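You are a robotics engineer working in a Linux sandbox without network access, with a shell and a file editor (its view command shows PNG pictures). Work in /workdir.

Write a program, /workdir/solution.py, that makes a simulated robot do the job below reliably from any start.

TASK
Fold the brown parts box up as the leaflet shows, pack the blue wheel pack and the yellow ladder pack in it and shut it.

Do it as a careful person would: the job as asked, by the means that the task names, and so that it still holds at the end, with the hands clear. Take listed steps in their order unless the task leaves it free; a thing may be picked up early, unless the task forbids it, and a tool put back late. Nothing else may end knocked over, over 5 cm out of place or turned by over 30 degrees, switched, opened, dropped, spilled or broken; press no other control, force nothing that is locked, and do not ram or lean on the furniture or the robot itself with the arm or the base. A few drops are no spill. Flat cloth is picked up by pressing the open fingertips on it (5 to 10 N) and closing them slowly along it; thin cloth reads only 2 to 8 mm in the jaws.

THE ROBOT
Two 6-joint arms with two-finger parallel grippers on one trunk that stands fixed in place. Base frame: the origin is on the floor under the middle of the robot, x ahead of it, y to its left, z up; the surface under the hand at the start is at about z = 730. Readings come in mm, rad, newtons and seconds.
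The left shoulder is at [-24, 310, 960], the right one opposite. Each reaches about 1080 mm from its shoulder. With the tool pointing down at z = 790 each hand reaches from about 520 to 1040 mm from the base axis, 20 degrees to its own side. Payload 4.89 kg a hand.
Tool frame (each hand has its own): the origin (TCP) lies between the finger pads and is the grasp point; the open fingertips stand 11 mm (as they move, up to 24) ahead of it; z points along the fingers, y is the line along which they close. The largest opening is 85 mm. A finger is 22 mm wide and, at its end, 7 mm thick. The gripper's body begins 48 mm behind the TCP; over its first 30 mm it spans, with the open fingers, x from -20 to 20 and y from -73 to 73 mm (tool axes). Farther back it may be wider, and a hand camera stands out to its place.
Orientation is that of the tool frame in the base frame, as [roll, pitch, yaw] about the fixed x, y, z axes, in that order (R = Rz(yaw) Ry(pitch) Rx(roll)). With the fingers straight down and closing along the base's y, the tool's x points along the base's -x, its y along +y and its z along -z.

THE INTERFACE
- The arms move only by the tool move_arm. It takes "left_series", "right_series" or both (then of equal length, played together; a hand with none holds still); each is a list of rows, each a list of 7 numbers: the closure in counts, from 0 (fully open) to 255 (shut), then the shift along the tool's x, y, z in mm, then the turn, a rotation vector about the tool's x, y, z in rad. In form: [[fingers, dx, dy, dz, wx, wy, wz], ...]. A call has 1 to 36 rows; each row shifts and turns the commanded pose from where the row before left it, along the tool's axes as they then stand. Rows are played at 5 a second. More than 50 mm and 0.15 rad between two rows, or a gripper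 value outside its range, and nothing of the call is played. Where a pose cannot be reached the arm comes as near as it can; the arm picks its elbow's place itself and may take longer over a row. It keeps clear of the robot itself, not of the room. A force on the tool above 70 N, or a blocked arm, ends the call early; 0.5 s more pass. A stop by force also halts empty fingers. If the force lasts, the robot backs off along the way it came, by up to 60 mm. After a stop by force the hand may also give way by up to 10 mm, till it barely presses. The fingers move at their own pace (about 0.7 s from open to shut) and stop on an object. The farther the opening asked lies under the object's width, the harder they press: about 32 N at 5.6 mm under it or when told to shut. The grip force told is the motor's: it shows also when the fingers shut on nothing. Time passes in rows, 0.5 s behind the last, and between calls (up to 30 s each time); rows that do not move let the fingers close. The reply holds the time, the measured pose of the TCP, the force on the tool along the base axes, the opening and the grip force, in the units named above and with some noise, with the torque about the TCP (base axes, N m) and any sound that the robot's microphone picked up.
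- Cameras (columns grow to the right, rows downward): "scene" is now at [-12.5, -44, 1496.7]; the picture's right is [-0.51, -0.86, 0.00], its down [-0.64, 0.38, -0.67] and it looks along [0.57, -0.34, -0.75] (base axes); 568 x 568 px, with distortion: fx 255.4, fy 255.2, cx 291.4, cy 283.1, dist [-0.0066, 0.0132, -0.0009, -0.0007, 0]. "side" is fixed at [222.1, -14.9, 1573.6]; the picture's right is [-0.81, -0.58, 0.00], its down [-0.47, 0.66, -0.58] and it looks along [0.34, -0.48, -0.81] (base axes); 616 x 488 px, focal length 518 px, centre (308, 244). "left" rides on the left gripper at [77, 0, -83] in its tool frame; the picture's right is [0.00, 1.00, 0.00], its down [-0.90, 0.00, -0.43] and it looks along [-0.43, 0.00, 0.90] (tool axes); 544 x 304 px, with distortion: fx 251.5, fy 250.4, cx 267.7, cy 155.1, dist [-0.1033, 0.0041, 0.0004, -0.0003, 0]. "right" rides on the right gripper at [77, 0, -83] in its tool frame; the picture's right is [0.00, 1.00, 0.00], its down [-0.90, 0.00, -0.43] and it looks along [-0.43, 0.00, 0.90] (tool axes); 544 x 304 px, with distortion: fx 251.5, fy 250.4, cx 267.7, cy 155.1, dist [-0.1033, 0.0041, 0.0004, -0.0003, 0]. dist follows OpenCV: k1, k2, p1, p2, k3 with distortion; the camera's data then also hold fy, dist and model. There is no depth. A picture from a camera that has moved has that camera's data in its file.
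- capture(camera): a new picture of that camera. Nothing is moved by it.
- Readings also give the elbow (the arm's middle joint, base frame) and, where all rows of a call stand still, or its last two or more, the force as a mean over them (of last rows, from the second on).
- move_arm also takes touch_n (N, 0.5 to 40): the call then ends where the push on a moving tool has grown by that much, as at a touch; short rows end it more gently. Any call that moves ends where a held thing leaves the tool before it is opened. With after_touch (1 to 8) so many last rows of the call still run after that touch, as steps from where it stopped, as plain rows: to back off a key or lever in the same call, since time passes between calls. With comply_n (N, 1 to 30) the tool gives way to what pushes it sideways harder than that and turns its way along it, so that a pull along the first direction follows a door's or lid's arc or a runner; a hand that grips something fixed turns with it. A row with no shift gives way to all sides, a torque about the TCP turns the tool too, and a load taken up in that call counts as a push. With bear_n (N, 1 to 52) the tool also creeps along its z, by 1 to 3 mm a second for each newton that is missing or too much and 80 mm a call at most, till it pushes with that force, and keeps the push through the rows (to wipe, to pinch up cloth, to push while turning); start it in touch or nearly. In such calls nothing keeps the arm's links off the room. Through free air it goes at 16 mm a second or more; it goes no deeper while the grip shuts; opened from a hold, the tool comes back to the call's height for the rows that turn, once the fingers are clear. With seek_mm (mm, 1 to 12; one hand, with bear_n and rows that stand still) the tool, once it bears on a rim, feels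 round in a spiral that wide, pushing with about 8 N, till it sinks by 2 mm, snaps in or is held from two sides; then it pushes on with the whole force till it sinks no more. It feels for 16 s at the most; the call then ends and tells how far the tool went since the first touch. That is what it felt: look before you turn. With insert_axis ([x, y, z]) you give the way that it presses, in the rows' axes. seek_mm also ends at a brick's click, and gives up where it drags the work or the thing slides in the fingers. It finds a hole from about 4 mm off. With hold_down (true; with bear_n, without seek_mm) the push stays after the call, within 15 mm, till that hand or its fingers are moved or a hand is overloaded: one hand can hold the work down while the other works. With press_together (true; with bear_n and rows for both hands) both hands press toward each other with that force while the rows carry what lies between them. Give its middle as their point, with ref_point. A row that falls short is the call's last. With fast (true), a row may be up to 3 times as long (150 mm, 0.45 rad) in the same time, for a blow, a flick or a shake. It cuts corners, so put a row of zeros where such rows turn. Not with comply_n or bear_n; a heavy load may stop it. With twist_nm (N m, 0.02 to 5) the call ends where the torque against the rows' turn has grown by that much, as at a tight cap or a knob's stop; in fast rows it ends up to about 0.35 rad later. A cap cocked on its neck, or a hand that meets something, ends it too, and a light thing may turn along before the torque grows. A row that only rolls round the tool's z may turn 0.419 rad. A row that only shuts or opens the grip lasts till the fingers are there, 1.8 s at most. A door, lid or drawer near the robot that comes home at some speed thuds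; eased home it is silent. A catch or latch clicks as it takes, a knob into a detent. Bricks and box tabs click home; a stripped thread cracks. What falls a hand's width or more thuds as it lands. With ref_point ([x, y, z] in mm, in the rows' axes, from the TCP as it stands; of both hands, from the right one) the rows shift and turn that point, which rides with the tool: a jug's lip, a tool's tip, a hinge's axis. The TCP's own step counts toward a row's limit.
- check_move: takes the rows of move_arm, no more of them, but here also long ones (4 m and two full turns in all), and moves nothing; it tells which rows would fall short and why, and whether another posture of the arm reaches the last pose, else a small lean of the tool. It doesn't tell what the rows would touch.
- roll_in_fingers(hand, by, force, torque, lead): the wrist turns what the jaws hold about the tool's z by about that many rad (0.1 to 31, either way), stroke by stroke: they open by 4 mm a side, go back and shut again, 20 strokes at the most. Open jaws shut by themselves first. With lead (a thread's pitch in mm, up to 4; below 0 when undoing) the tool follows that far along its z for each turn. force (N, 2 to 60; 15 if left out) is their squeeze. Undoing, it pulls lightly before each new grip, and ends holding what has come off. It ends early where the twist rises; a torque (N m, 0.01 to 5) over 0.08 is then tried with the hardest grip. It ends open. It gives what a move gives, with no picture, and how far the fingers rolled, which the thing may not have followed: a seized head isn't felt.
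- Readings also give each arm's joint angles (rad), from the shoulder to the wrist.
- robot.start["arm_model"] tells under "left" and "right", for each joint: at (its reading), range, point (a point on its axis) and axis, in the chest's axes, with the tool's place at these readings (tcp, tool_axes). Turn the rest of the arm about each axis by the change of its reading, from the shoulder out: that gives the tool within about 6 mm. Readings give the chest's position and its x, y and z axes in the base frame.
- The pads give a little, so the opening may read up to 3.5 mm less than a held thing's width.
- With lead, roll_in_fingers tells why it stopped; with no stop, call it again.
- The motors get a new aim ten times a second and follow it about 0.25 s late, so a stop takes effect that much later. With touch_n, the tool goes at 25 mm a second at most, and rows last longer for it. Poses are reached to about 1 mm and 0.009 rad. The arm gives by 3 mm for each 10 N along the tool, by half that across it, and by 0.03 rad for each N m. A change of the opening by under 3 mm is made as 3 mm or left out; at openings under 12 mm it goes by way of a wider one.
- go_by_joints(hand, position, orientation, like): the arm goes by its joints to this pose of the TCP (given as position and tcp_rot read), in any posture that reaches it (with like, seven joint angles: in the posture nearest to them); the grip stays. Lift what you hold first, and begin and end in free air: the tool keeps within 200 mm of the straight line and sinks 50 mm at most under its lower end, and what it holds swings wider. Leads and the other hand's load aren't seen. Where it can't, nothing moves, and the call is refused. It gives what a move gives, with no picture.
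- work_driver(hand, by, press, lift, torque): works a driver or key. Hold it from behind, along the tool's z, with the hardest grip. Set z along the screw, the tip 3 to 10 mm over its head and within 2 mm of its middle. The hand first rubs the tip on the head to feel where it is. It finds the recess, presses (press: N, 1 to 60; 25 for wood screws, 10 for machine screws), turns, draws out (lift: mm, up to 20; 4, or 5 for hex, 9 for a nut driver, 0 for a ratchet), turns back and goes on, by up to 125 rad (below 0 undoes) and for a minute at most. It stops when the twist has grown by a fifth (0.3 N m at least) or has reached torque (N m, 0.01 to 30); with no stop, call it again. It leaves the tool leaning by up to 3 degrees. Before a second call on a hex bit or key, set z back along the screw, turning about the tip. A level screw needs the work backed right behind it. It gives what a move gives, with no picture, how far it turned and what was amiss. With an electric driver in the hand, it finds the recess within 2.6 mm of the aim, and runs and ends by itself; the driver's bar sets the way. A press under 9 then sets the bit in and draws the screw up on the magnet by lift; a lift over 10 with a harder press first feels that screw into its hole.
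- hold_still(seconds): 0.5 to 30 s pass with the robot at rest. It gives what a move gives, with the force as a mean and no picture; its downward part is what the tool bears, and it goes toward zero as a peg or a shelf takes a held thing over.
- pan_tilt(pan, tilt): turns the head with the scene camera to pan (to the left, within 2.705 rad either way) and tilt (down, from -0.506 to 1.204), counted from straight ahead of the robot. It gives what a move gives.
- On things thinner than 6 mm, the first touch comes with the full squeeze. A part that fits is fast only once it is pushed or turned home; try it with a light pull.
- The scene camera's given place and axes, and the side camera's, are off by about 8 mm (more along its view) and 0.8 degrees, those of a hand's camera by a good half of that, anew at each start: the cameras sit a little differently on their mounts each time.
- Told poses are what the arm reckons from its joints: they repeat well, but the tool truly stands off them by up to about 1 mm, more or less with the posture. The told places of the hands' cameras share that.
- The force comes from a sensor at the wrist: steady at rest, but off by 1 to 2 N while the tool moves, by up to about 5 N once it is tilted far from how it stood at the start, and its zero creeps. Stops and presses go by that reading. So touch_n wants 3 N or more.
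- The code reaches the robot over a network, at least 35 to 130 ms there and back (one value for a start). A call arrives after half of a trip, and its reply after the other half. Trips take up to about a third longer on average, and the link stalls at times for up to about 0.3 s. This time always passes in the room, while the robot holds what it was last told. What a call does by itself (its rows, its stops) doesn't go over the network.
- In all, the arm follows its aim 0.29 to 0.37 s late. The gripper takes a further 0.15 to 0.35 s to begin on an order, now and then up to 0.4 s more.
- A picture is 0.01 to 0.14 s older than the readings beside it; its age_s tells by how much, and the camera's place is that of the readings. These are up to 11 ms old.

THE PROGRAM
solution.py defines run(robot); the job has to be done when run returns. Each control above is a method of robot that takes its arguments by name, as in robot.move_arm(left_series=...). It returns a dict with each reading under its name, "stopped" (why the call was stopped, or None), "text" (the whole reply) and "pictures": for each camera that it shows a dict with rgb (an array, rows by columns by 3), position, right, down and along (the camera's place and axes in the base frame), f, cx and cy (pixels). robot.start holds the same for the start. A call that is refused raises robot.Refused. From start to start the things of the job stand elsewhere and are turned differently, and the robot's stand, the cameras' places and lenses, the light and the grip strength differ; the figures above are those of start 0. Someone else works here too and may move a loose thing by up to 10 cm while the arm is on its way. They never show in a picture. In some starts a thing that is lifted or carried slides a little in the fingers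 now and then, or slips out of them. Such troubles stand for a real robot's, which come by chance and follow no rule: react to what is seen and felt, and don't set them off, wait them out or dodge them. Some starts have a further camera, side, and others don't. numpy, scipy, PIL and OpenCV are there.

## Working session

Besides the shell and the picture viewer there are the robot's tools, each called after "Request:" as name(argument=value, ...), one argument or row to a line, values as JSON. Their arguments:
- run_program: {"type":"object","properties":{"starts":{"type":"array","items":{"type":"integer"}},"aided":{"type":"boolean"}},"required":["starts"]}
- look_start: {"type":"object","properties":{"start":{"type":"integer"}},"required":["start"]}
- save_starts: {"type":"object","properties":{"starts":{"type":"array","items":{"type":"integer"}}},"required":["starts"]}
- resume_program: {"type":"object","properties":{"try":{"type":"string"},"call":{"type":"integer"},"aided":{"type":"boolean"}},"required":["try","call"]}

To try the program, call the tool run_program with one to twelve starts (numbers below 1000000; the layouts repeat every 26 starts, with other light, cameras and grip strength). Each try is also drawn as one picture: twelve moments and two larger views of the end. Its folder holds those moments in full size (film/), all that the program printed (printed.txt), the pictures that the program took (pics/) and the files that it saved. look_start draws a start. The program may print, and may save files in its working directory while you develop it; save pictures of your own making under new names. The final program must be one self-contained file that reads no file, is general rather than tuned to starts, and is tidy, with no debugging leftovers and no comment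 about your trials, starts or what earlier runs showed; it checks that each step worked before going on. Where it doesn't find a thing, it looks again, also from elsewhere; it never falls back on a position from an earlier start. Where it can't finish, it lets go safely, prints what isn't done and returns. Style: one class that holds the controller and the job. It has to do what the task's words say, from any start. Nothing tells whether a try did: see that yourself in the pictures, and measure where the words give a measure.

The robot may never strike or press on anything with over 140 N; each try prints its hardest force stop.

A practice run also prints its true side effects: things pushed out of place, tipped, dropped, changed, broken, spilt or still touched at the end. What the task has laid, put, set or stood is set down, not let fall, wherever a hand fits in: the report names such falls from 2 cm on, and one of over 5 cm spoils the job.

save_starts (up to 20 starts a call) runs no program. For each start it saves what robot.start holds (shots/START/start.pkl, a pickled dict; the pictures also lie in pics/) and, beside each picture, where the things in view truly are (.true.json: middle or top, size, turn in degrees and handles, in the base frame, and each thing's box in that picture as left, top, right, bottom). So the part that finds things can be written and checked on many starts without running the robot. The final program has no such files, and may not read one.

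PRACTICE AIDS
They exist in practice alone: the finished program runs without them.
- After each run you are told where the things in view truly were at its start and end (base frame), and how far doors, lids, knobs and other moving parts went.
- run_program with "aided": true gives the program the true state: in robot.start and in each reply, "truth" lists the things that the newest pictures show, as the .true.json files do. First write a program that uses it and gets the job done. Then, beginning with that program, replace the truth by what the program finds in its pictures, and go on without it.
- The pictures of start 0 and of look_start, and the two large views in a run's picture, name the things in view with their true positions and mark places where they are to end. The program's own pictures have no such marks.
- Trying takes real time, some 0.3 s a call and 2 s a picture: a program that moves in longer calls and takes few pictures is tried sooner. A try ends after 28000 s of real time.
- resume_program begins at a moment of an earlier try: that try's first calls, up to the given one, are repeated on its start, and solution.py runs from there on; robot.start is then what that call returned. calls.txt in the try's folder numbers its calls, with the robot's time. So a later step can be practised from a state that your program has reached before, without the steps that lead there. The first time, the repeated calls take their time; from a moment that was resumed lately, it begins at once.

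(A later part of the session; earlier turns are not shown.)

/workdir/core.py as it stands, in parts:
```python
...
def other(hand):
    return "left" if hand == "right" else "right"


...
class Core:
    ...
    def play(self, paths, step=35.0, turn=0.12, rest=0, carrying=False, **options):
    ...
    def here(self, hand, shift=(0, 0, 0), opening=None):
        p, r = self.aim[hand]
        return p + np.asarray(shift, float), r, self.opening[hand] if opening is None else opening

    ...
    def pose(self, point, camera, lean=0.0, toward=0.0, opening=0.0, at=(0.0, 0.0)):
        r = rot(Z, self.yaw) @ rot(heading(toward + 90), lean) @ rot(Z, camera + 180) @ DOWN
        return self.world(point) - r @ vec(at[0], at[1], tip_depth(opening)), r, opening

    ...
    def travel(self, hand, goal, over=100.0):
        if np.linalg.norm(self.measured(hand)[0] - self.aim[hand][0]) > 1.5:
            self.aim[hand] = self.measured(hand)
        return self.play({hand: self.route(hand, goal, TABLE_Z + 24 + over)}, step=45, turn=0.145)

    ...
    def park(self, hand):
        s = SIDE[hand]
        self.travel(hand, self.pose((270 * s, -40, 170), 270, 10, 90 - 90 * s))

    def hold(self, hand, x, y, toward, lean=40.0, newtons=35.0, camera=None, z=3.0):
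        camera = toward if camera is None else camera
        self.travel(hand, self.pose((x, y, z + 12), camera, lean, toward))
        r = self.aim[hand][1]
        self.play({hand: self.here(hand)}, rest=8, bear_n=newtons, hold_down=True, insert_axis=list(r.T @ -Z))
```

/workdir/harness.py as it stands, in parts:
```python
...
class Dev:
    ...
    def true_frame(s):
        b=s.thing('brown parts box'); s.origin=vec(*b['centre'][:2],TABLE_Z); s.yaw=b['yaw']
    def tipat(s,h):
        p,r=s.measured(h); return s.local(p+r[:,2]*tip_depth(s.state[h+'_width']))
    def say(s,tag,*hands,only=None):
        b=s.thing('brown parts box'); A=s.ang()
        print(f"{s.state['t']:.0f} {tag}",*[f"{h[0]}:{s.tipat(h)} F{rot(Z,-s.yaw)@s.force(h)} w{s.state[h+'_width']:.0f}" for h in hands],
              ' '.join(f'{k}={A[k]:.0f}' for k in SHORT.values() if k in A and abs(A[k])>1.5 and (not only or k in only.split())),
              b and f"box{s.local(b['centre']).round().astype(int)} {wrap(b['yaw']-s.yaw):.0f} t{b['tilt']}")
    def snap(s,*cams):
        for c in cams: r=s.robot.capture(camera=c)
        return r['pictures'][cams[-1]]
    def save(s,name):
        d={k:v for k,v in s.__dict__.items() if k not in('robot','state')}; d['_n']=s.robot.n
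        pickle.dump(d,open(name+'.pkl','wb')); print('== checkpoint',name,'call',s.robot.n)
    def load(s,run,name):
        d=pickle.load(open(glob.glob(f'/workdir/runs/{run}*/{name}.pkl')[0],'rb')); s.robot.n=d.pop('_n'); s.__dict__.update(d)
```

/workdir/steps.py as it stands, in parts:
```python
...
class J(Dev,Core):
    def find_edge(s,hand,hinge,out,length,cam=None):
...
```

```bash
cd /workdir; cat core.py; cat harness.py; cat steps.py; cat solution.py
```

```text
import re

import numpy as np
from scipy.spatial.transform import Rotation

HANDS = ("left", "right")
SIDE = {"left": -1, "right": 1}
TABLE_Z = 730.0
X, Y, Z = np.eye(3)
DOWN = np.diag([-1.0, 1.0, -1.0])
ARM_BASE = {"left": np.array([60.0, 420.0]), "right": np.array([60.0, -420.0])}


def vec(*a):
    return np.array(a, float)


def rot(axis, deg):
    return Rotation.from_rotvec(np.radians(deg) * np.asarray(axis, float)).as_matrix()


def heading(deg):
    return vec(np.cos(np.radians(deg)), np.sin(np.radians(deg)), 0)


def wrap(deg, about=0.0):
    return (deg - about + 180) % 360 - 180 + about


def other(hand):
    return "left" if hand == "right" else "right"


def tip_depth(opening):
    return 11 + 0.92 * (np.sqrt(57.15 ** 2 - (opening / 2 - 4.9) ** 2) - 43.04)


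def counts(opening):
    return 255.0 if opening <= 0 else float(np.clip((85.2 - opening) / 0.3365, 0, 255))


def unit(v):
    return v / np.linalg.norm(v)


def spin(r0, r1):
    return Rotation.from_matrix(r0.T @ r1).as_rotvec()


def pieces(a, b, step, turn):
    return int(max(1, np.ceil(np.linalg.norm(b[0] - a[0]) / step - 1e-6), np.ceil(np.linalg.norm(spin(a[1], b[1])) / turn - 1e-6)))


def between(a, b, t):
    return a[0] + t * (b[0] - a[0]), a[1] @ Rotation.from_rotvec(t * spin(a[1], b[1])).as_matrix(), b[2]


def row(a, b):
    return [counts(b[2]), *map(float, a[1].T @ (b[0] - a[0])), *map(float, spin(a[1], b[1]))]


def wrist_axis(hand, p, along):
    centre = p - 242 * along - vec(*ARM_BASE[hand], 960)
    bearing = np.degrees(np.arctan2(centre[1], centre[0]) - SIDE[hand] * np.arcsin(min(1, 134 / np.hypot(*centre[:2]))))
    across = heading(bearing + 90)
    axis = unit(np.cross(along, across))
    link = centre - 100 * axis
    return axis, np.linalg.norm(link - across * (link @ across))


def wrist_roll(hand, p, r):
    axis = wrist_axis(hand, p, r[:, 2])[0]
    return np.degrees(np.arctan2(axis @ r[:, 1], -axis @ r[:, 0]))


def stretch(hand, pose):
    return wrist_axis(hand, pose[0], pose[1][:, 2])[1]


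def within_reach(hand, poses):
    rolls = np.array([wrist_roll(hand, p, r) for p, r, _ in poses])
    return abs(rolls).max() < 171 and (abs(np.diff(rolls)) < 180).all() and max(stretch(hand, p) for p in poses) < 808


class Core:
    def __init__(self, robot):
        self.robot = robot
        self.state = robot.start
        self.aim = {h: self.measured(h) for h in HANDS}
        self.opening = {h: 85.0 for h in HANDS}
        self.sounds = []
        self.origin, self.yaw = vec(0, 0, TABLE_Z), 0.0

    def measured(self, hand):
        return (np.array(self.state[hand + "_position"], float),
                Rotation.from_euler("xyz", self.state[hand + "_tcp_rot"]).as_matrix())

    def force(self, hand):
        return np.array(self.state.get(hand + "_mean force", self.state[hand + "_force"]), float)

    def play(self, paths, step=35.0, turn=0.12, rest=0, carrying=False, **options):
        paths = {h: p if isinstance(p, list) else [p] for h, p in paths.items()}
        track = {h: [(*self.aim[h], self.opening[h])] for h in paths}
        for i in range(max(map(len, paths.values()))):
            legs = {h: (track[h][-1], path[min(i, len(path) - 1)]) for h, path in paths.items()}
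            n = max(pieces(a, b, step, turn) for a, b in legs.values())
            for h, (a, b) in legs.items():
                track[h] += [between(a, b, (k + 1) / n) for k in range(n)]
        track = {h: poses + poses[-1:] * rest for h, poses in track.items()}
        last = len(next(iter(track.values()))) - 1
        for first in range(0, last, 36):
            part = {h: poses[first:first + 37] for h, poses in track.items()}
            series = {h + "_series": [row(a, b) for a, b in zip(poses, poses[1:])] for h, poses in part.items()}
            self.state = self.robot.move_arm(**series, **options)
            self.heard()
            stopped = self.state["stopped"] or ""
            short = any("out of reach" in key for key in self.state)
            at = re.search(r"row (\d+)", stopped)
            done = min(first + (int(at.group(1)) if at else 36), last)
            for h, poses in track.items():
                self.opening[h] = poses[done][2]
                self.aim[h] = self.measured(h) if stopped or short or "bear_n" in options else poses[done][:2]
            if "held thing" in stopped and not carrying:
                return self.play({h: poses[done:] for h, poses in track.items()}, step, turn, **options)
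            if stopped or short:
                return False
        return True

    def heard(self):
        pass

    def here(self, hand, shift=(0, 0, 0), opening=None):
        p, r = self.aim[hand]
        return p + np.asarray(shift, float), r, self.opening[hand] if opening is None else opening

    def world(self, point):
        return self.origin + rot(Z, self.yaw) @ np.asarray(point, float)

    def local(self, point):
        return rot(Z, -self.yaw) @ (np.asarray(point, float) - self.origin)

    def pose(self, point, camera, lean=0.0, toward=0.0, opening=0.0, at=(0.0, 0.0)):
        r = rot(Z, self.yaw) @ rot(heading(toward + 90), lean) @ rot(Z, camera + 180) @ DOWN
        return self.world(point) - r @ vec(at[0], at[1], tip_depth(opening)), r, opening

    def route(self, hand, goal, height):
        (p0, r0), (p1, r1, opening) = self.aim[hand], goal
        roll0, roll1 = wrist_roll(hand, p0, r0), wrist_roll(hand, p1, r1)
        a, b = vec(*p0[:2], max(p0[2], height)), vec(*p1[:2], max(p1[2], height))
        path = [(a, r0, self.opening[hand])]
        n = int(1 + max(abs(roll1 - roll0) / 24, np.linalg.norm(r1[:, 2] - r0[:, 2]) / 0.4))
        for t in np.arange(1, n + 1) / n:
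            p, along = a + t * (b - a), unit(r0[:, 2] + t * (r1[:, 2] - r0[:, 2]))
            camera = rot(along, roll0 + t * (roll1 - roll0)) @ -wrist_axis(hand, p, along)[0]
            path.append((p, np.c_[camera, np.cross(along, camera), along], opening))
        return path + [goal]

    def travel(self, hand, goal, over=100.0):
        if np.linalg.norm(self.measured(hand)[0] - self.aim[hand][0]) > 1.5:
            self.aim[hand] = self.measured(hand)
        return self.play({hand: self.route(hand, goal, TABLE_Z + 24 + over)}, step=45, turn=0.145)

    def touch(self, hand, shift, newtons=3.0, step=1.5):
        start, r = self.aim[hand]
        if self.play({hand: self.here(hand, shift)}, step=step, touch_n=newtons):
            return False
        along = np.asarray(shift, float) / np.linalg.norm(shift)
        self.aim[hand] = start + along * (along @ (self.measured(hand)[0] - start)), r
        return True

    def park(self, hand):
        s = SIDE[hand]
        self.travel(hand, self.pose((270 * s, -40, 170), 270, 10, 90 - 90 * s))

    def hold(self, hand, x, y, toward, lean=40.0, newtons=35.0, camera=None, z=3.0):
        camera = toward if camera is None else camera
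        self.travel(hand, self.pose((x, y, z + 12), camera, lean, toward))
        r = self.aim[hand][1]
        self.play({hand: self.here(hand)}, rest=8, bear_n=newtons, hold_down=True, insert_axis=list(r.T @ -Z))
import pickle,glob,os,numpy as np
from core import *
np.set_printoptions(precision=1,suppress=True,linewidth=200)
SHORT={'left side':'LS','right side':'RS','left front ear':'LFE','right front ear':'RFE','left back ear':'LBE','right back ear':'RBE','front wall':'FW','wall top':'WT','inner wall':'IW','back wall':'BW','lid':'LID','lid flap':'FL','left lid wing':'LW','right lid wing':'RW'}
KNOWN={'stopped','text','t','chest position','chest axes','head pan, tilt','truth','pictures'}
class Counted:
    def __init__(s,robot): s.r=robot; s.n=0; s.start=robot.start; s.Refused=robot.Refused; s.truth=robot.start.get('truth',[])
    def __getattr__(s,k):
        f=getattr(s.r,k)
        def g(**kw):
            s.n+=1; r=f(**kw); s.truth=r.get('truth',s.truth); return r
        return g
class Dev:
    def __init__(s,robot): super().__init__(Counted(robot))
    def heard(s):
        super().heard(); r=s.state
        odd=[f'{k}: {v}'[:150] for k,v in r.items() if k not in KNOWN and not k.endswith(('_position','_tcp_rot','_force','_moment','_width','_joint angles','_elbow','z of','mean force','pressing with')) and not k.startswith(('stopped','stops so'))]
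        if (r['stopped'] and 'was asked' not in r['stopped']) or odd: print('  !',r['t'],(r['stopped'] or '')[:110],odd)
    def thing(s,n):
        for t in s.robot.truth:
            if t['name']==n: return t
    def ang(s): return {SHORT[t['name'][16:]]:t['now'] for t in s.robot.truth if 'now' in t}
    def true_frame(s):
        b=s.thing('brown parts box'); s.origin=vec(*b['centre'][:2],TABLE_Z); s.yaw=b['yaw']
    def tipat(s,h):
        p,r=s.measured(h); return s.local(p+r[:,2]*tip_depth(s.state[h+'_width']))
    def say(s,tag,*hands,only=None):
        b=s.thing('brown parts box'); A=s.ang()
        print(f"{s.state['t']:.0f} {tag}",*[f"{h[0]}:{s.tipat(h)} F{rot(Z,-s.yaw)@s.force(h)} w{s.state[h+'_width']:.0f}" for h in hands],
              ' '.join(f'{k}={A[k]:.0f}' for k in SHORT.values() if k in A and abs(A[k])>1.5 and (not only or k in only.split())),
              b and f"box{s.local(b['centre']).round().astype(int)} {wrap(b['yaw']-s.yaw):.0f} t{b['tilt']}")
    def snap(s,*cams):
        for c in cams: r=s.robot.capture(camera=c)
        return r['pictures'][cams[-1]]
    def save(s,name):
        d={k:v for k,v in s.__dict__.items() if k not in('robot','state')}; d['_n']=s.robot.n
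        pickle.dump(d,open(name+'.pkl','wb')); print('== checkpoint',name,'call',s.robot.n)
    def load(s,run,name):
        d=pickle.load(open(glob.glob(f'/workdir/runs/{run}*/{name}.pkl')[0],'rb')); s.robot.n=d.pop('_n'); s.__dict__.update(d)
from harness import *
class J(Dev,Core):
    def find_edge(s,hand,hinge,out,length,cam=None):
        o=heading(out); hinge=vec(*hinge,0)
        if cam is None: cam=270 if abs(o[0])>.5 else 90-90*SIDE[hand]
        at=(0,-7*np.sign(heading(cam-90)@o))
        P=lambda d,z,opening=0:s.pose(hinge+o*d+Z*z,cam,at=(0,at[1]*(1+opening/14)),opening=opening)
        s.travel(hand,P(length+8,6))
        s.touch(hand,-10*Z)
        s.touch(hand,rot(Z,s.yaw)@o*-16,5,1)
        p,r=s.aim[hand]; d=s.local(p+r@vec(*at,tip_depth(0)))-hinge
        print('edge %.1f %.1f'%(d@o-length,d[2]))
        hinge=hinge+o*(d@o-length+1)+Z*d[2]
        def arc(a,r): a=np.radians(a); return P(r*np.cos(a)+1.5*np.sin(a),r*np.sin(a))
        return P,arc
    def side(s,hand):
        k=SIDE[hand]
        s.hold(other(hand),-k*10,0,90+90*k,30)
        P,arc=s.find_edge(hand,(81.5*k,0),90-90*k,43.5)
        s.play({hand:[arc(a,36) for a in range(0,61,5)]},step=4)
        s.play({hand:[arc(a,33) for a in range(70,141,10)]},step=6,rest=2); s.say('140',hand)
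        s.play({hand:[arc(a,33) for a in range(120,59,-20)]},step=10,rest=2); s.say('rel')
    def ear(s,hand,end,upto=148):
        k=SIDE[hand]; hinge=vec(81.5*k,58.3*end,12); r=42
        def P(a,opening,dx=0):
            az=90*end+k*end*a
            return s.pose(hinge+r*heading(az)+X*k*dx,az+flip,opening=opening)
        for flip in (180,0):
            if within_reach(hand,[P(a,7) for a in (0,50,100,upto)]): break
        s.travel(hand,P(0,40,6),over=80)
        s.play({hand:P(0,8)},rest=2)
        s.play({hand:[P(a,8) for a in np.linspace(8,upto,19)]},turn=.145,rest=2); s.say('max',hand)
        s.play({hand:[P(a,8) for a in np.linspace(upto,80,10)]+[P(80,30)]},turn=.145,rest=2);  s.say('open',hand)
        s.play({hand:s.here(hand,50*Z)}); s.say('rel')
    def slide(s,hand,goal,yaw):
        spot=vec(0,40,3); turn=wrap(yaw-s.yaw); o0,y0=s.world(spot),s.yaw; o1=vec(*goal,TABLE_Z)+rot(Z,yaw)@spot
        laps=int(np.ceil(abs(turn)*3.0/(2*np.pi*25))); n=max(16*laps,int(np.linalg.norm(o1-o0)/10)+1)
        def P(t,cam,z):
            p=o0+t*(o1-o0)+25*(heading(360*laps*t)-X)+Z*z; r=rot(Z,y0+turn*t+cam+180)@DOWN
            return p-r[:,2]*11,r,85
        cam=min(range(0,360,15),key=lambda c:max(abs(wrist_roll(hand,*P(t,c,0)[:2])) for t in np.linspace(0,1,20)))
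        s.travel(hand,P(0,cam,8)); s.touch(hand,-12*Z)
        s.play({hand:P(0,cam,-6)},step=2,rest=2); s.say('press',hand)
        s.play({hand:[P(t,cam,-6) for t in np.arange(1,n+1)/n]},rest=2)
        s.origin,s.yaw=vec(*goal,TABLE_Z),yaw; s.say('slid',hand)
        s.play({hand:s.here(hand,12*Z)},step=3)
import sys; sys.path.insert(0,'/workdir')
from steps import *
def run(robot):
    j=J(robot); j.true_frame()
    j.park('left'); j.park('right'); j.snap('side','scene')
    j.slide('left',(620,160),-40); j.true_frame()
    j.slide('left',(600,150),-80); j.true_frame()
    j.park('left'); j.snap('side','scene'); j.save('placed')
    j.side('left'); j.park('left'); j.park('right'); j.true_frame(); j.say('left done')
    j.side('right'); j.snap('side','scene'); j.ear('right',-1); j.park('right'); j.park('left'); j.true_frame()
    j.hold('right',10,20,0,30); j.ear('left',-1);j.park('left'); j.park('right');j.snap('side','scene'); j.say('end'); j.true_frame(); j.save('ears')
```

Request:
run_program(
  starts=[9],
  aided=true,
)

```text
start 9: the program ran to its end; ended at 155 s after 59 calls; force stops 0; side effects: none; picture: runs/012_start9/film.png
truly, at the start (base frame, mm): brown parts box middle [703.0, 110.0, 731.0], turned -96.0 degrees; blue wheel pack middle [961.0, -131.0, 747.0], turned -23.0 degrees; brown parts box inside top [705.0, 110.0, 733.0], turned -96.0 degrees; yellow ladder pack middle [927.0, -214.0, 747.0], turned -23.0 degrees; brown parts box left front ear middle [629.0, 222.0, 731.0], turned to -0.0 degrees (shut 90.0, open 0.0); brown parts box left side middle [714.0, 213.0, 731.0], turned to 0.0 degrees (shut 90.0, open 0.0); brown parts box left back ear middle [796.0, 204.0, 731.0], turned to 0.0 degrees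 (shut 90.0, open 0.0); brown parts box front wall middle [620.0, 119.0, 731.0], turned to -0.0 degrees (shut 90.0, open 0.0); brown parts box wall top middle [596.0, 122.0, 731.0], turned to -0.0 degrees (shut 90.0, open 0.0); brown parts box inner wall middle [571.0, 124.0, 731.0], turned to 0.0 degrees (shut 90.0, open 0.0); spares project board middle [944.0, -172.0, 734.0], turned -23.0 degrees; brown parts box right side middle [693.0, 8.0, 731.0], turned to 0.0 degrees (shut 90.0, open 0.0); brown parts box right back ear middle [775.0, 0.0, 731.0], turned to 0.0 degrees (shut 90.0, open 0.0); brown parts box back wall middle [786.0, 102.0, 731.0], turned to -0.0 degrees (shut 90.0, open 0.0); brown parts box left lid wing middle [876.0, 186.0, 731.0], turned to 0.0 degrees (shut 90.0, open 0.0); brown parts box right front ear middle [608.0, 17.0, 731.0], turned to -0.0 degrees (shut 90.0, open 0.0)
truly, at the end (base frame, mm): brown parts box middle [614.0, 151.0, 731.0], turned -74.0 degrees; blue wheel pack middle [961.0, -131.0, 747.0], turned -23.0 degrees; brown parts box inside top [615.0, 151.0, 733.0], turned -74.0 degrees; yellow ladder pack middle [927.0, -214.0, 747.0], turned -23.0 degrees; brown parts box right side middle [637.0, 65.0, 752.0], turned to 70.9 degrees (shut 90.0, open 0.0); brown parts box left side middle [590.0, 236.0, 752.0], turned to 71.0 degrees (shut 90.0, open 0.0); brown parts box right front ear middle [568.0, 72.0, 760.0], turned to 74.6 degrees (shut 90.0, open 0.0); brown parts box left front ear middle [533.0, 194.0, 760.0], turned to 74.2 degrees (shut 90.0, open 0.0); brown parts box right back ear middle [717.0, 87.0, 752.0], turned to -0.8 degrees (shut 90.0, open 0.0); brown parts box left back ear middle [669.0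, 258.0, 752.0], turned to -0.9 degrees (shut 90.0, open 0.0); brown parts box right lid wing middle [796.0, 105.0, 732.0], turned to 0.2 degrees (shut 90.0, open 0.0); brown parts box front wall middle [533.0, 128.0, 732.0], turned to 0.1 degrees (shut 90.0, open 0.0); brown parts box wall top middle [509.0, 122.0, 732.0], turned to -0.0 degrees (shut 90.0, open 0.0); brown parts box left lid wing middle [747.0, 284.0, 732.0], turned to 0.1 degrees (shut 90.0, open 0.0); brown parts box inner wall middle [486.0, 115.0, 732.0], turned to -0.0 degrees (shut 90.0, open 0.0); spares project board middle [944.0, -172.0, 734.0], turned -23.0 degrees
truly, parts that move: brown parts box left front ear turns from 90 (shut) to 0 (open) degrees: -0 at the start, -4.9 to 141.6 on the way, 74.2 at the end; brown parts box left side turns from 90 (shut) to 0 (open) degrees: 0 at the start, 0 to 137.1 on the way, 71 at the end; brown parts box left back ear turns from 90 (shut) to 0 (open) degrees: 0 at the start, -4.9 to 0.5 on the way, -0.9 at the end; brown parts box front wall turns from 90 (shut) to 0 (open) degrees: -0 at the start, -0 to 0.2 on the way, 0.1 at the end; brown parts box wall top turns from 90 (shut) to 0 (open) degrees: -0 at the start, -0 to -0 on the way, -0 at the end; brown parts box inner wall turns from 90 (shut) to 0 (open) degrees: 0 at the start, 0 to 0 on the way, -0 at the end; brown parts box right side turns from 90 (shut) to 0 (open) degrees: 0 at the start, 0 to 136.9 on the way, 70.9 at the end; brown parts box right back ear turns from 90 (shut) to 0 (open) degrees: 0 at the start, -4.6 to 0.5 on the way, -0.8 at the end
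12 press l:[-0.6 40.   2.7] F[-0.5 -2.9  9.8] w86  box[0 0 1] 0 t0
19 slid l:[ 1.6 39.1  2.5] F[ 2.4 -4.2  9.8] w86  box[10  8  1] -30 t0
  ! 20.7 stopped in row 4 (left hand): the held thing left the tool; the commanded pose is now the measured one []
28 press l:[-0.  39.5  2.8] F[-1.8 -3.3 13.5] w86  box[0 0 1] 0 t0
33 slid l:[ 1.5 39.8  2.3] F[ 5.3 -1.6 11.2] w86  box[ 4 10  1] 6 t0
  ! 33.8 stopped in row 4 (left hand): the held thing left the tool; the commanded pose is now the measured one []
== checkpoint placed call 19
edge -2.2 0.1
60 140 l:[-62.8   1.   23.9] F[-0.2 -0.3  8. ] w0 LS=137 LFE=-5 LBE=-5 box[2 2 1] 0 t0
63 rel LS=76 box[2 2 1] 0 t0
69 left done LS=71 box[0 0 1] 0 t0
edge -1.2 -0.2
91 140 r:[63.4  2.1 23.9] F[1.6 0.5 7.3] w0 LS=71 RS=137 RFE=-5 RBE=-5 box[-1  1  1] 0 t0
94 rel LS=71 RS=77 box[-1  1  1] 0 t0
107 max r:[ 59.6 -22.4  10.7] F[-0.2  2.3 -0.1] w10 LS=71 RS=77 RFE=143 box[-1  1  1] 0 t0
  ! 108.6 stopped in row 6 (right hand): the held thing left the tool; the commanded pose is now the measured one []
111 open r:[ 40.2 -65.4  11.6] F[0.1 0.1 0. ] w31 LS=71 RS=71 RFE=75 box[-1  1  1] 0 t0
112 rel LS=71 RS=71 RFE=75 box[-1  1  1] 0 t0
141 max l:[-58.9 -20.9  11.6] F[1.7 3.2 0.3] w11 LS=78 RS=71 LFE=142 RFE=75 box[-1  1  1] 0 t0
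  ! 142.9 stopped in row 7 (left hand): the held thing left the tool; the commanded pose is now the measured one []
146 open l:[-40.  -65.5  12.2] F[ 0.8 -0.1  0.5] w30 LS=71 RS=71 LFE=74 RFE=75 box[-1  1  1] 0 t0
147 rel LS=71 RS=71 LFE=74 RFE=75 box[-1  1  1] 0 t0
154 end LS=71 RS=71 LFE=74 RFE=75 box[0 2 1] 0 t0
== checkpoint ears call 59
```

View /workdir/start0/pics/000_scene.png

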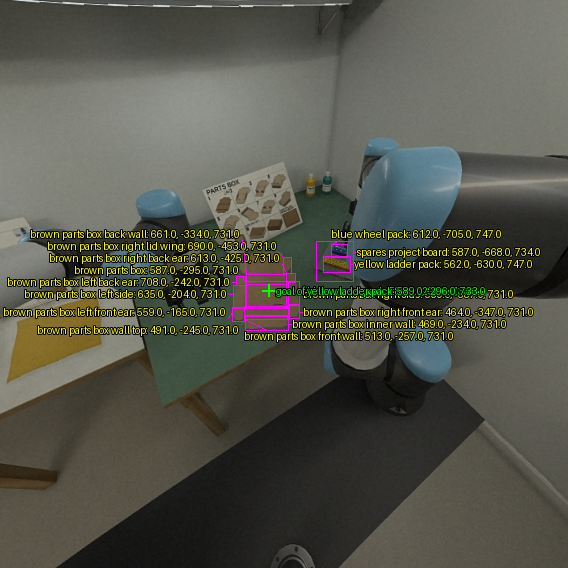

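View /workdir/runs/012_start9/film.png

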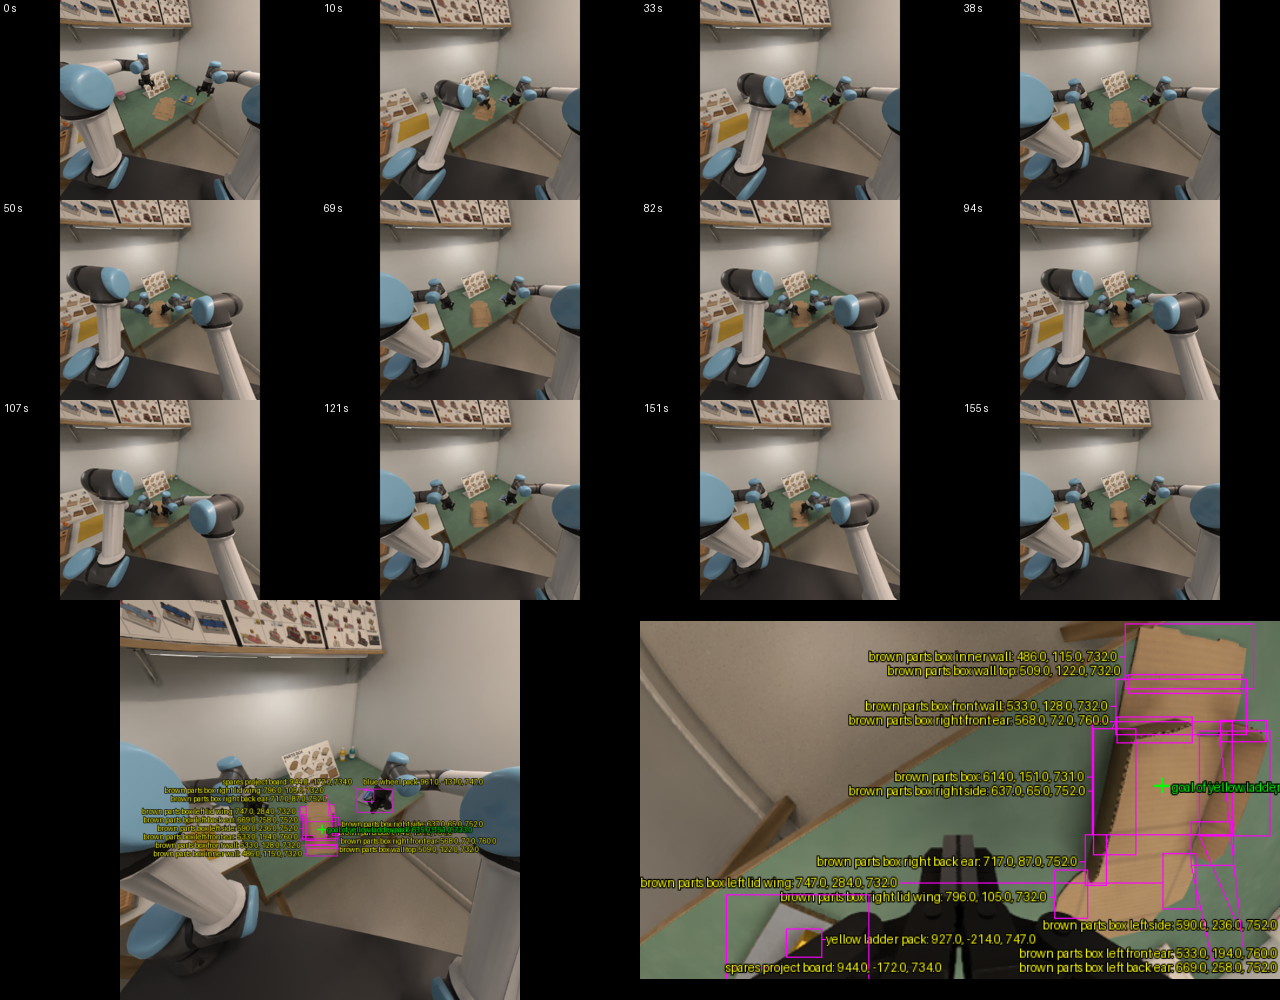

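```bash
cd /workdir; cat >> steps.py <<'EOF'
    def front(s,hand):
        k=SIDE[hand]; cam=90-90*k
        s.hold(other(hand),-k*35,35,90+50*k,30)
        P,arc=s.find_edge(hand,(0,-61.5),270,89.5)
        s.play({hand:[arc(a,82) for a in np.arange(0,21,2.5)]},step=4,rest=2); s.say('20',hand)
        s.play({hand:[arc(a,82) for a in range(25,56,5)]},step=8,rest=2); s.say('55',hand)
        y0=s.tipat(hand)[1]
        G=lambda y,z,o:s.pose((0,y,z),cam,opening=o)
        s.play({hand:[G(-71,70,0)]},step=8,rest=2); s.say('90',hand)
        s.play({hand:[G(-68,68,36)]},rest=5); s.say('open',hand)
        for y,z,o in ((-58,62,36),(-50,55,36),(-47,47,36),(-47,38,36),(-47,28,36),(-50,20,30),(-54,15,22),(-57,12,14),(-58,12,0)):
            s.play({hand:[G(y,z,o)]},step=4,rest=3); s.say(f'{y} {z} {o}',hand,only='LS RS LFE RFE FW WT IW')
            if z in (47,28,12): s.snap('side',hand)
        s.play({hand:[G(-58,12,30)]},rest=4); s.play({hand:s.here(hand,60*Z)}); s.say('rel')
EOF
cat > solution.py <<'EOF'
import sys; sys.path.insert(0,'/workdir')
from steps import *
def run(robot):
    j=J(robot); j.load('012','ears'); j.snap('side','scene')
    j.front('right'); j.park('right'); j.park('left'); j.snap('side','scene'); j.say('end'); j.true_frame(); j.save('front')
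EOF
```

```text
(no output)
```

Request:
resume_program(
  try="012_start9",
  call=59,
  aided=true,
)

```text
start 9: the program ran to its end; ended at 211 s after 34 calls; force stops 0; side effects: none; picture: runs/013_start9/film.png
truly, at the start (base frame, mm): brown parts box middle [703.0, 110.0, 731.0], turned -96.0 degrees; blue wheel pack middle [961.0, -131.0, 747.0], turned -23.0 degrees; brown parts box inside top [705.0, 110.0, 733.0], turned -96.0 degrees; yellow ladder pack middle [927.0, -214.0, 747.0], turned -23.0 degrees; brown parts box left front ear middle [629.0, 222.0, 731.0], turned to -0.0 degrees (shut 90.0, open 0.0); brown parts box left side middle [714.0, 213.0, 731.0], turned to 0.0 degrees (shut 90.0, open 0.0); brown parts box left back ear middle [796.0, 204.0, 731.0], turned to 0.0 degrees (shut 90.0, open 0.0); brown parts box front wall middle [620.0, 119.0, 731.0], turned to -0.0 degrees (shut 90.0, open 0.0); brown parts box wall top middle [596.0, 122.0, 731.0], turned to -0.0 degrees (shut 90.0, open 0.0); brown parts box inner wall middle [571.0, 124.0, 731.0], turned to 0.0 degrees (shut 90.0, open 0.0); spares project board middle [944.0, -172.0, 734.0], turned -23.0 degrees; brown parts box right side middle [693.0, 8.0, 731.0], turned to 0.0 degrees (shut 90.0, open 0.0); brown parts box right back ear middle [775.0, 0.0, 731.0], turned to 0.0 degrees (shut 90.0, open 0.0); brown parts box back wall middle [786.0, 102.0, 731.0], turned to -0.0 degrees (shut 90.0, open 0.0); brown parts box left lid wing middle [876.0, 186.0, 731.0], turned to 0.0 degrees (shut 90.0, open 0.0); brown parts box right front ear middle [608.0, 17.0, 731.0], turned to -0.0 degrees (shut 90.0, open 0.0)
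truly, at the end (base frame, mm): brown parts box middle [615.0, 151.0, 732.0], turned -75.0 degrees; blue wheel pack middle [961.0, -131.0, 747.0], turned -23.0 degrees; brown parts box inside top [617.0, 152.0, 733.0], turned -75.0 degrees; yellow ladder pack middle [927.0, -214.0, 747.0], turned -23.0 degrees; brown parts box left side middle [592.0, 236.0, 752.0], turned to 70.9 degrees (shut 90.0, open 0.0); brown parts box right side middle [639.0, 66.0, 752.0], turned to 70.8 degrees (shut 90.0, open 0.0); brown parts box left front ear middle [535.0, 195.0, 760.0], turned to 74.1 degrees (shut 90.0, open 0.0); brown parts box right front ear middle [569.0, 72.0, 760.0], turned to 74.6 degrees (shut 90.0, open 0.0); brown parts box left back ear middle [671.0, 259.0, 752.0], turned to -0.8 degrees (shut 90.0, open 0.0); brown parts box right back ear middle [719.0, 87.0, 752.0], turned to -0.8 degrees (shut 90.0, open 0.0); brown parts box front wall middle [535.0, 129.0, 732.0], turned to -0.0 degrees (shut 90.0, open 0.0); brown parts box left lid wing middle [749.0, 284.0, 732.0], turned to 0.1 degrees (shut 90.0, open 0.0); brown parts box right lid wing middle [798.0, 105.0, 732.0], turned to 0.2 degrees (shut 90.0, open 0.0); brown parts box wall top middle [511.0, 122.0, 732.0], turned to 0.7 degrees (shut 90.0, open 0.0); brown parts box inner wall middle [488.0, 116.0, 732.0], turned to 0.9 degrees (shut 90.0, open 0.0); spares project board middle [944.0, -172.0, 734.0], turned -23.0 degrees
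truly, parts that move: brown parts box left front ear turns from 90 (shut) to 0 (open) degrees: -0 at the start, -4.9 to 141.6 on the way, 74.1 at the end; brown parts box left side turns from 90 (shut) to 0 (open) degrees: 0 at the start, 0 to 137.1 on the way, 70.9 at the end; brown parts box left back ear turns from 90 (shut) to 0 (open) degrees: 0 at the start, -4.9 to 0.5 on the way, -0.8 at the end; brown parts box front wall turns from 90 (shut) to 0 (open) degrees: -0 at the start, -0.1 to 0.2 on the way, -0 at the end; brown parts box wall top turns from 90 (shut) to 0 (open) degrees: -0 at the start, -0 to 0.8 on the way, 0.7 at the end; brown parts box inner wall turns from 90 (shut) to 0 (open) degrees: 0 at the start, 0 to 0.9 on the way, 0.9 at the end; brown parts box right side turns from 90 (shut) to 0 (open) degrees: 0 at the start, 0 to 136.9 on the way, 70.8 at the end; brown parts box right back ear turns from 90 (shut) to 0 (open) degrees: 0 at the start, -4.6 to 0.5 on the way, -0.8 at the end
edge 5.1 -0.2
174 20 r:[  -0.4 -153.    27.7] F[ 0.4 -0.2 -0.4] w0 LS=71 RS=71 LFE=74 RFE=75 box[0 1 1] 0 t0
176 55 r:[  -0.3 -123.7   67.2] F[ 0.7 -0.3 -0.3] w0 LS=71 RS=71 LFE=74 RFE=75 box[0 1 1] 0 t0
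179 90 r:[ -0.7 -71.8  69.6] F[ 0.5 -0.1  0.1] w0 LS=71 RS=71 LFE=74 RFE=75 box[0 1 1] 0 t0
181 open r:[ -0.3 -68.9  67.9] F[0.3 0.1 0.2] w36 LS=71 RS=71 LFE=74 RFE=75 box[0 1 1] 0 t0
183 -58 62 36 r:[ -0.4 -58.7  62.2] F[ 0.3 -0.2 -0.1] w36 LS=71 RS=71 LFE=74 RFE=75 box[0 1 1] 0 t0
185 -50 55 36 r:[ -0.8 -50.7  54.7] F[ 0.3 -0.3 -0.1] w36 LS=71 RS=71 LFE=74 RFE=75 box[0 1 1] 0 t0
187 -47 47 36 r:[ -0.4 -48.   46.6] F[ 0.3 -0.1  0.4] w36 LS=71 RS=71 LFE=74 RFE=75 box[0 1 1] 0 t0
189 -47 38 36 r:[ -0.2 -47.5  37.8] F[0.4 0.  0.1] w36 LS=71 RS=71 LFE=74 RFE=75 box[0 1 1] 0 t0
191 -47 28 36 r:[ -0.9 -47.2  27.4] F[ 0.5  0.1 -0. ] w36 LS=71 RS=71 LFE=74 RFE=75 box[0 1 1] 0 t0
193 -50 20 30 r:[ -1.3 -50.4  20. ] F[0.3 0.1 0.4] w31 LS=71 RS=71 LFE=74 RFE=75 box[0 1 1] 0 t0
195 -54 15 22 r:[ -0.5 -54.5  14.5] F[0.4 0.  0.2] w22 LS=71 RS=71 LFE=74 RFE=75 box[0 1 1] -1 t0
196 -57 12 14 r:[ -0.4 -57.5  11.8] F[0.5 0.1 0.4] w15 LS=71 RS=71 LFE=74 RFE=75 box[0 1 1] -1 t0
198 -58 12 0 r:[ -0.4 -58.7  12.2] F[0.5 0.  0.1] w0 LS=71 RS=71 LFE=74 RFE=75 box[0 1 1] -1 t0
202 rel LS=71 RS=71 LFE=74 RFE=75 box[0 1 1] -1 t0
210 end LS=71 RS=71 LFE=74 RFE=75 box[0 1 2] -1 t0
== checkpoint front call 93
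```

```bash
cd /workdir; sed -i 's/s.touch(hand,rot(Z,s.yaw)@o\*-16,5,1)/s.aim[hand]=s.here(hand,0.4*Z)[:2]; s.touch(hand,rot(Z,s.yaw)@o*-18,9,1)/' steps.py; sed -n 60,75p runs/013_start9/calls.txt | cut -c1-250
```

```text
60 154.7 s capture
61 154.7 s capture
62 160.8 s move_arm
63 163.4 s move_arm
64 167.3 s move_arm
65 169.4 s move_arm
66 170.9 s move_arm
67 174.0 s move_arm
68 176.5 s move_arm
69 179.1 s move_arm
70 181.0 s move_arm
71 182.9 s move_arm
72 184.9 s move_arm
73 186.8 s move_arm
74 186.9 s capture
75 186.9 s capture
```

Request:
resume_program(
  try="012_start9",
  call=59,
  aided=true,
)

```text
start 9: the program ran to its end; ended at 212 s after 34 calls; force stops 0; side effects: none; picture: runs/014_start9/film.png
truly, at the start (base frame, mm): brown parts box middle [703.0, 110.0, 731.0], turned -96.0 degrees; blue wheel pack middle [961.0, -131.0, 747.0], turned -23.0 degrees; brown parts box inside top [705.0, 110.0, 733.0], turned -96.0 degrees; yellow ladder pack middle [927.0, -214.0, 747.0], turned -23.0 degrees; brown parts box left front ear middle [629.0, 222.0, 731.0], turned to -0.0 degrees (shut 90.0, open 0.0); brown parts box left side middle [714.0, 213.0, 731.0], turned to 0.0 degrees (shut 90.0, open 0.0); brown parts box left back ear middle [796.0, 204.0, 731.0], turned to 0.0 degrees (shut 90.0, open 0.0); brown parts box front wall middle [620.0, 119.0, 731.0], turned to -0.0 degrees (shut 90.0, open 0.0); brown parts box wall top middle [596.0, 122.0, 731.0], turned to -0.0 degrees (shut 90.0, open 0.0); brown parts box inner wall middle [571.0, 124.0, 731.0], turned to 0.0 degrees (shut 90.0, open 0.0); spares project board middle [944.0, -172.0, 734.0], turned -23.0 degrees; brown parts box right side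 middle [693.0, 8.0, 731.0], turned to 0.0 degrees (shut 90.0, open 0.0); brown parts box right back ear middle [775.0, 0.0, 731.0], turned to 0.0 degrees (shut 90.0, open 0.0); brown parts box back wall middle [786.0, 102.0, 731.0], turned to -0.0 degrees (shut 90.0, open 0.0); brown parts box left lid wing middle [876.0, 186.0, 731.0], turned to 0.0 degrees (shut 90.0, open 0.0); brown parts box right front ear middle [608.0, 17.0, 731.0], turned to -0.0 degrees (shut 90.0, open 0.0)
truly, at the end (base frame, mm): brown parts box middle [617.0, 151.0, 732.0], turned -74.0 degrees; blue wheel pack middle [961.0, -131.0, 747.0], turned -23.0 degrees; brown parts box inside top [618.0, 152.0, 733.0], turned -74.0 degrees; yellow ladder pack middle [927.0, -214.0, 747.0], turned -23.0 degrees; brown parts box left side middle [593.0, 237.0, 752.0], turned to 70.9 degrees (shut 90.0, open 0.0); brown parts box right side middle [641.0, 66.0, 752.0], turned to 70.8 degrees (shut 90.0, open 0.0); brown parts box left front ear middle [536.0, 195.0, 760.0], turned to 74.1 degrees (shut 90.0, open 0.0); brown parts box right front ear middle [571.0, 72.0, 760.0], turned to 74.6 degrees (shut 90.0, open 0.0); brown parts box left back ear middle [672.0, 259.0, 752.0], turned to -0.8 degrees (shut 90.0, open 0.0); brown parts box right back ear middle [720.0, 88.0, 752.0], turned to -0.8 degrees (shut 90.0, open 0.0); brown parts box front wall middle [537.0, 129.0, 732.0], turned to 2.1 degrees (shut 90.0, open 0.0); brown parts box left lid wing middle [749.0, 285.0, 732.0], turned to 0.1 degrees (shut 90.0, open 0.0); brown parts box right lid wing middle [800.0, 107.0, 732.0], turned to 0.2 degrees (shut 90.0, open 0.0); brown parts box wall top middle [513.0, 122.0, 733.0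], turned to -0.6 degrees (shut 90.0, open 0.0); brown parts box inner wall middle [489.0, 115.0, 733.0], turned to -1.4 degrees (shut 90.0, open 0.0); spares project board middle [944.0, -172.0, 734.0], turned -23.0 degrees
truly, parts that move: brown parts box left front ear turns from 90 (shut) to 0 (open) degrees: -0 at the start, -0 to 74.2 on the way, 74.1 at the end; brown parts box left side turns from 90 (shut) to 0 (open) degrees: 0 at the start, 0 to 71 on the way, 70.9 at the end; brown parts box left back ear turns from 90 (shut) to 0 (open) degrees: 0 at the start, -0.9 to 0 on the way, -0.8 at the end; brown parts box front wall turns from 90 (shut) to 0 (open) degrees: -0 at the start, -0.1 to 8.3 on the way, 2.1 at the end; brown parts box wall top turns from 90 (shut) to 0 (open) degrees: -0 at the start, -0.6 to 10.4 on the way, -0.6 at the end; brown parts box inner wall turns from 90 (shut) to 0 (open) degrees: 0 at the start, -1.4 to 9.6 on the way, -1.4 at the end; brown parts box right side turns from 90 (shut) to 0 (open) degrees: 0 at the start, 0 to 70.9 on the way, 70.8 at the end; brown parts box right back ear turns from 90 (shut) to 0 (open) degrees: 0 at the start, -0.8 to 0 on the way, -0.8 at the end
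edge -0.5 0.2
176 20 r:[  -0.5 -149.    27.4] F[ 2.4 -8.9  1.3] w0 LS=71 RS=71 LFE=74 RFE=75 FW=8 WT=10 IW=10 box[1 3 1] 0 t0
178 55 r:[  -0.2 -116.2   67. ] F[ 0.3 -0.4 -0.1] w0 LS=71 RS=71 LFE=74 RFE=75 FW=2 box[1 3 1] 0 t0
181 90 r:[ -0.7 -70.6  69.3] F[ 0.4  0.  -0.1] w0 LS=71 RS=71 LFE=74 RFE=75 FW=2 box[1 3 1] 0 t0
183 open r:[ -0.4 -67.9  67.4] F[ 0.3 -0.4  0.2] w36 LS=71 RS=71 LFE=74 RFE=75 FW=2 box[1 3 1] 0 t0
185 -58 62 36 r:[ -0.7 -57.6  61.4] F[ 0.5 -0.3  0.1] w36 LS=71 RS=71 LFE=74 RFE=75 FW=2 box[1 3 1] 0 t0
187 -50 55 36 r:[ -0.4 -49.5  54.4] F[ 0.  -0.3  0. ] w36 LS=71 RS=71 LFE=74 RFE=75 FW=2 box[1 3 1] 0 t0
189 -47 47 36 r:[ -1.  -46.4  46.2] F[0.6 0.  0.3] w36 LS=71 RS=71 LFE=74 RFE=75 FW=2 box[1 3 1] 0 t0
191 -47 38 36 r:[ -0.8 -47.   37.4] F[ 0.2  0.  -0. ] w36 LS=71 RS=71 LFE=74 RFE=75 FW=2 box[1 3 1] 0 t0
193 -47 28 36 r:[ -0.5 -46.8  27.6] F[0.4 0.  0.2] w36 LS=71 RS=71 LFE=74 RFE=75 FW=2 box[1 3 1] 0 t0
195 -50 20 30 r:[ -0.7 -49.5  19.4] F[ 0.4 -0.   0.3] w30 LS=71 RS=71 LFE=74 RFE=75 FW=2 box[1 3 1] 0 t0
196 -54 15 22 r:[ -0.8 -53.5  14.5] F[0.2 0.3 0.2] w22 LS=71 RS=71 LFE=74 RFE=75 FW=2 box[1 3 1] 0 t0
198 -57 12 14 r:[ -1.2 -56.5  11.4] F[0.4 0.3 0.1] w15 LS=71 RS=71 LFE=74 RFE=75 FW=2 box[1 3 1] 0 t0
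200 -58 12 0 r:[ -1.1 -57.3  11.3] F[0.4 0.2 0.2] w0 LS=71 RS=71 LFE=74 RFE=75 FW=2 box[1 3 1] 0 t0
203 rel LS=71 RS=71 LFE=74 RFE=75 FW=2 box[1 3 1] 0 t0
212 end LS=71 RS=71 LFE=74 RFE=75 FW=2 box[1 3 2] 0 t0
== checkpoint front call 93
```

```bash
cd /workdir; python - <<'EOF'
import re
s=open('steps.py').read()
a=s.index("        P,arc=s.find_edge(hand,(0,-61.5),270,89.5)"); b=s.index("        G=lambda y,z,o")
s=s[:a]+'''        P,arc=s.find_edge(hand,(0,-133),90-90*k,78)
        def A(a): return P(78-6,72*np.sin(np.radians(a)))[0]+rot(Z,s.yaw)@Y*72*(1-np.cos(np.radians(a))),s.aim[hand][1],0
        s.play({hand:[A(a) for a in np.arange(0,21,2.5)]},step=4,rest=2); s.say('20',hand)
        s.play({hand:[A(a) for a in range(25,76,5)]},step=8,rest=2); s.say('75',hand)
        s.play({hand:[A(a) for a in range(70,39,-10)]},step=12,rest=2); s.say('40',hand)
        s.play({hand:s.here(hand,rot(Z,s.yaw)@X*20*k)}); s.say('off',hand)
        s.travel(hand,s.pose((0,-165,30),cam)); s.save('frontup')
        s.play({hand:[s.pose((0,-68.5-82*np.cos(a),75*np.sin(a)),cam) for a in np.radians(np.arange(30,71,10))]},step=8,rest=2); s.say('70',hand)
'''+s[b:]
s=s.replace("s.aim[hand]=s.here(hand,0.4*Z)[:2]; ","")
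open('steps.py','w').write(s)
EOF
```

```text
(no output)
```

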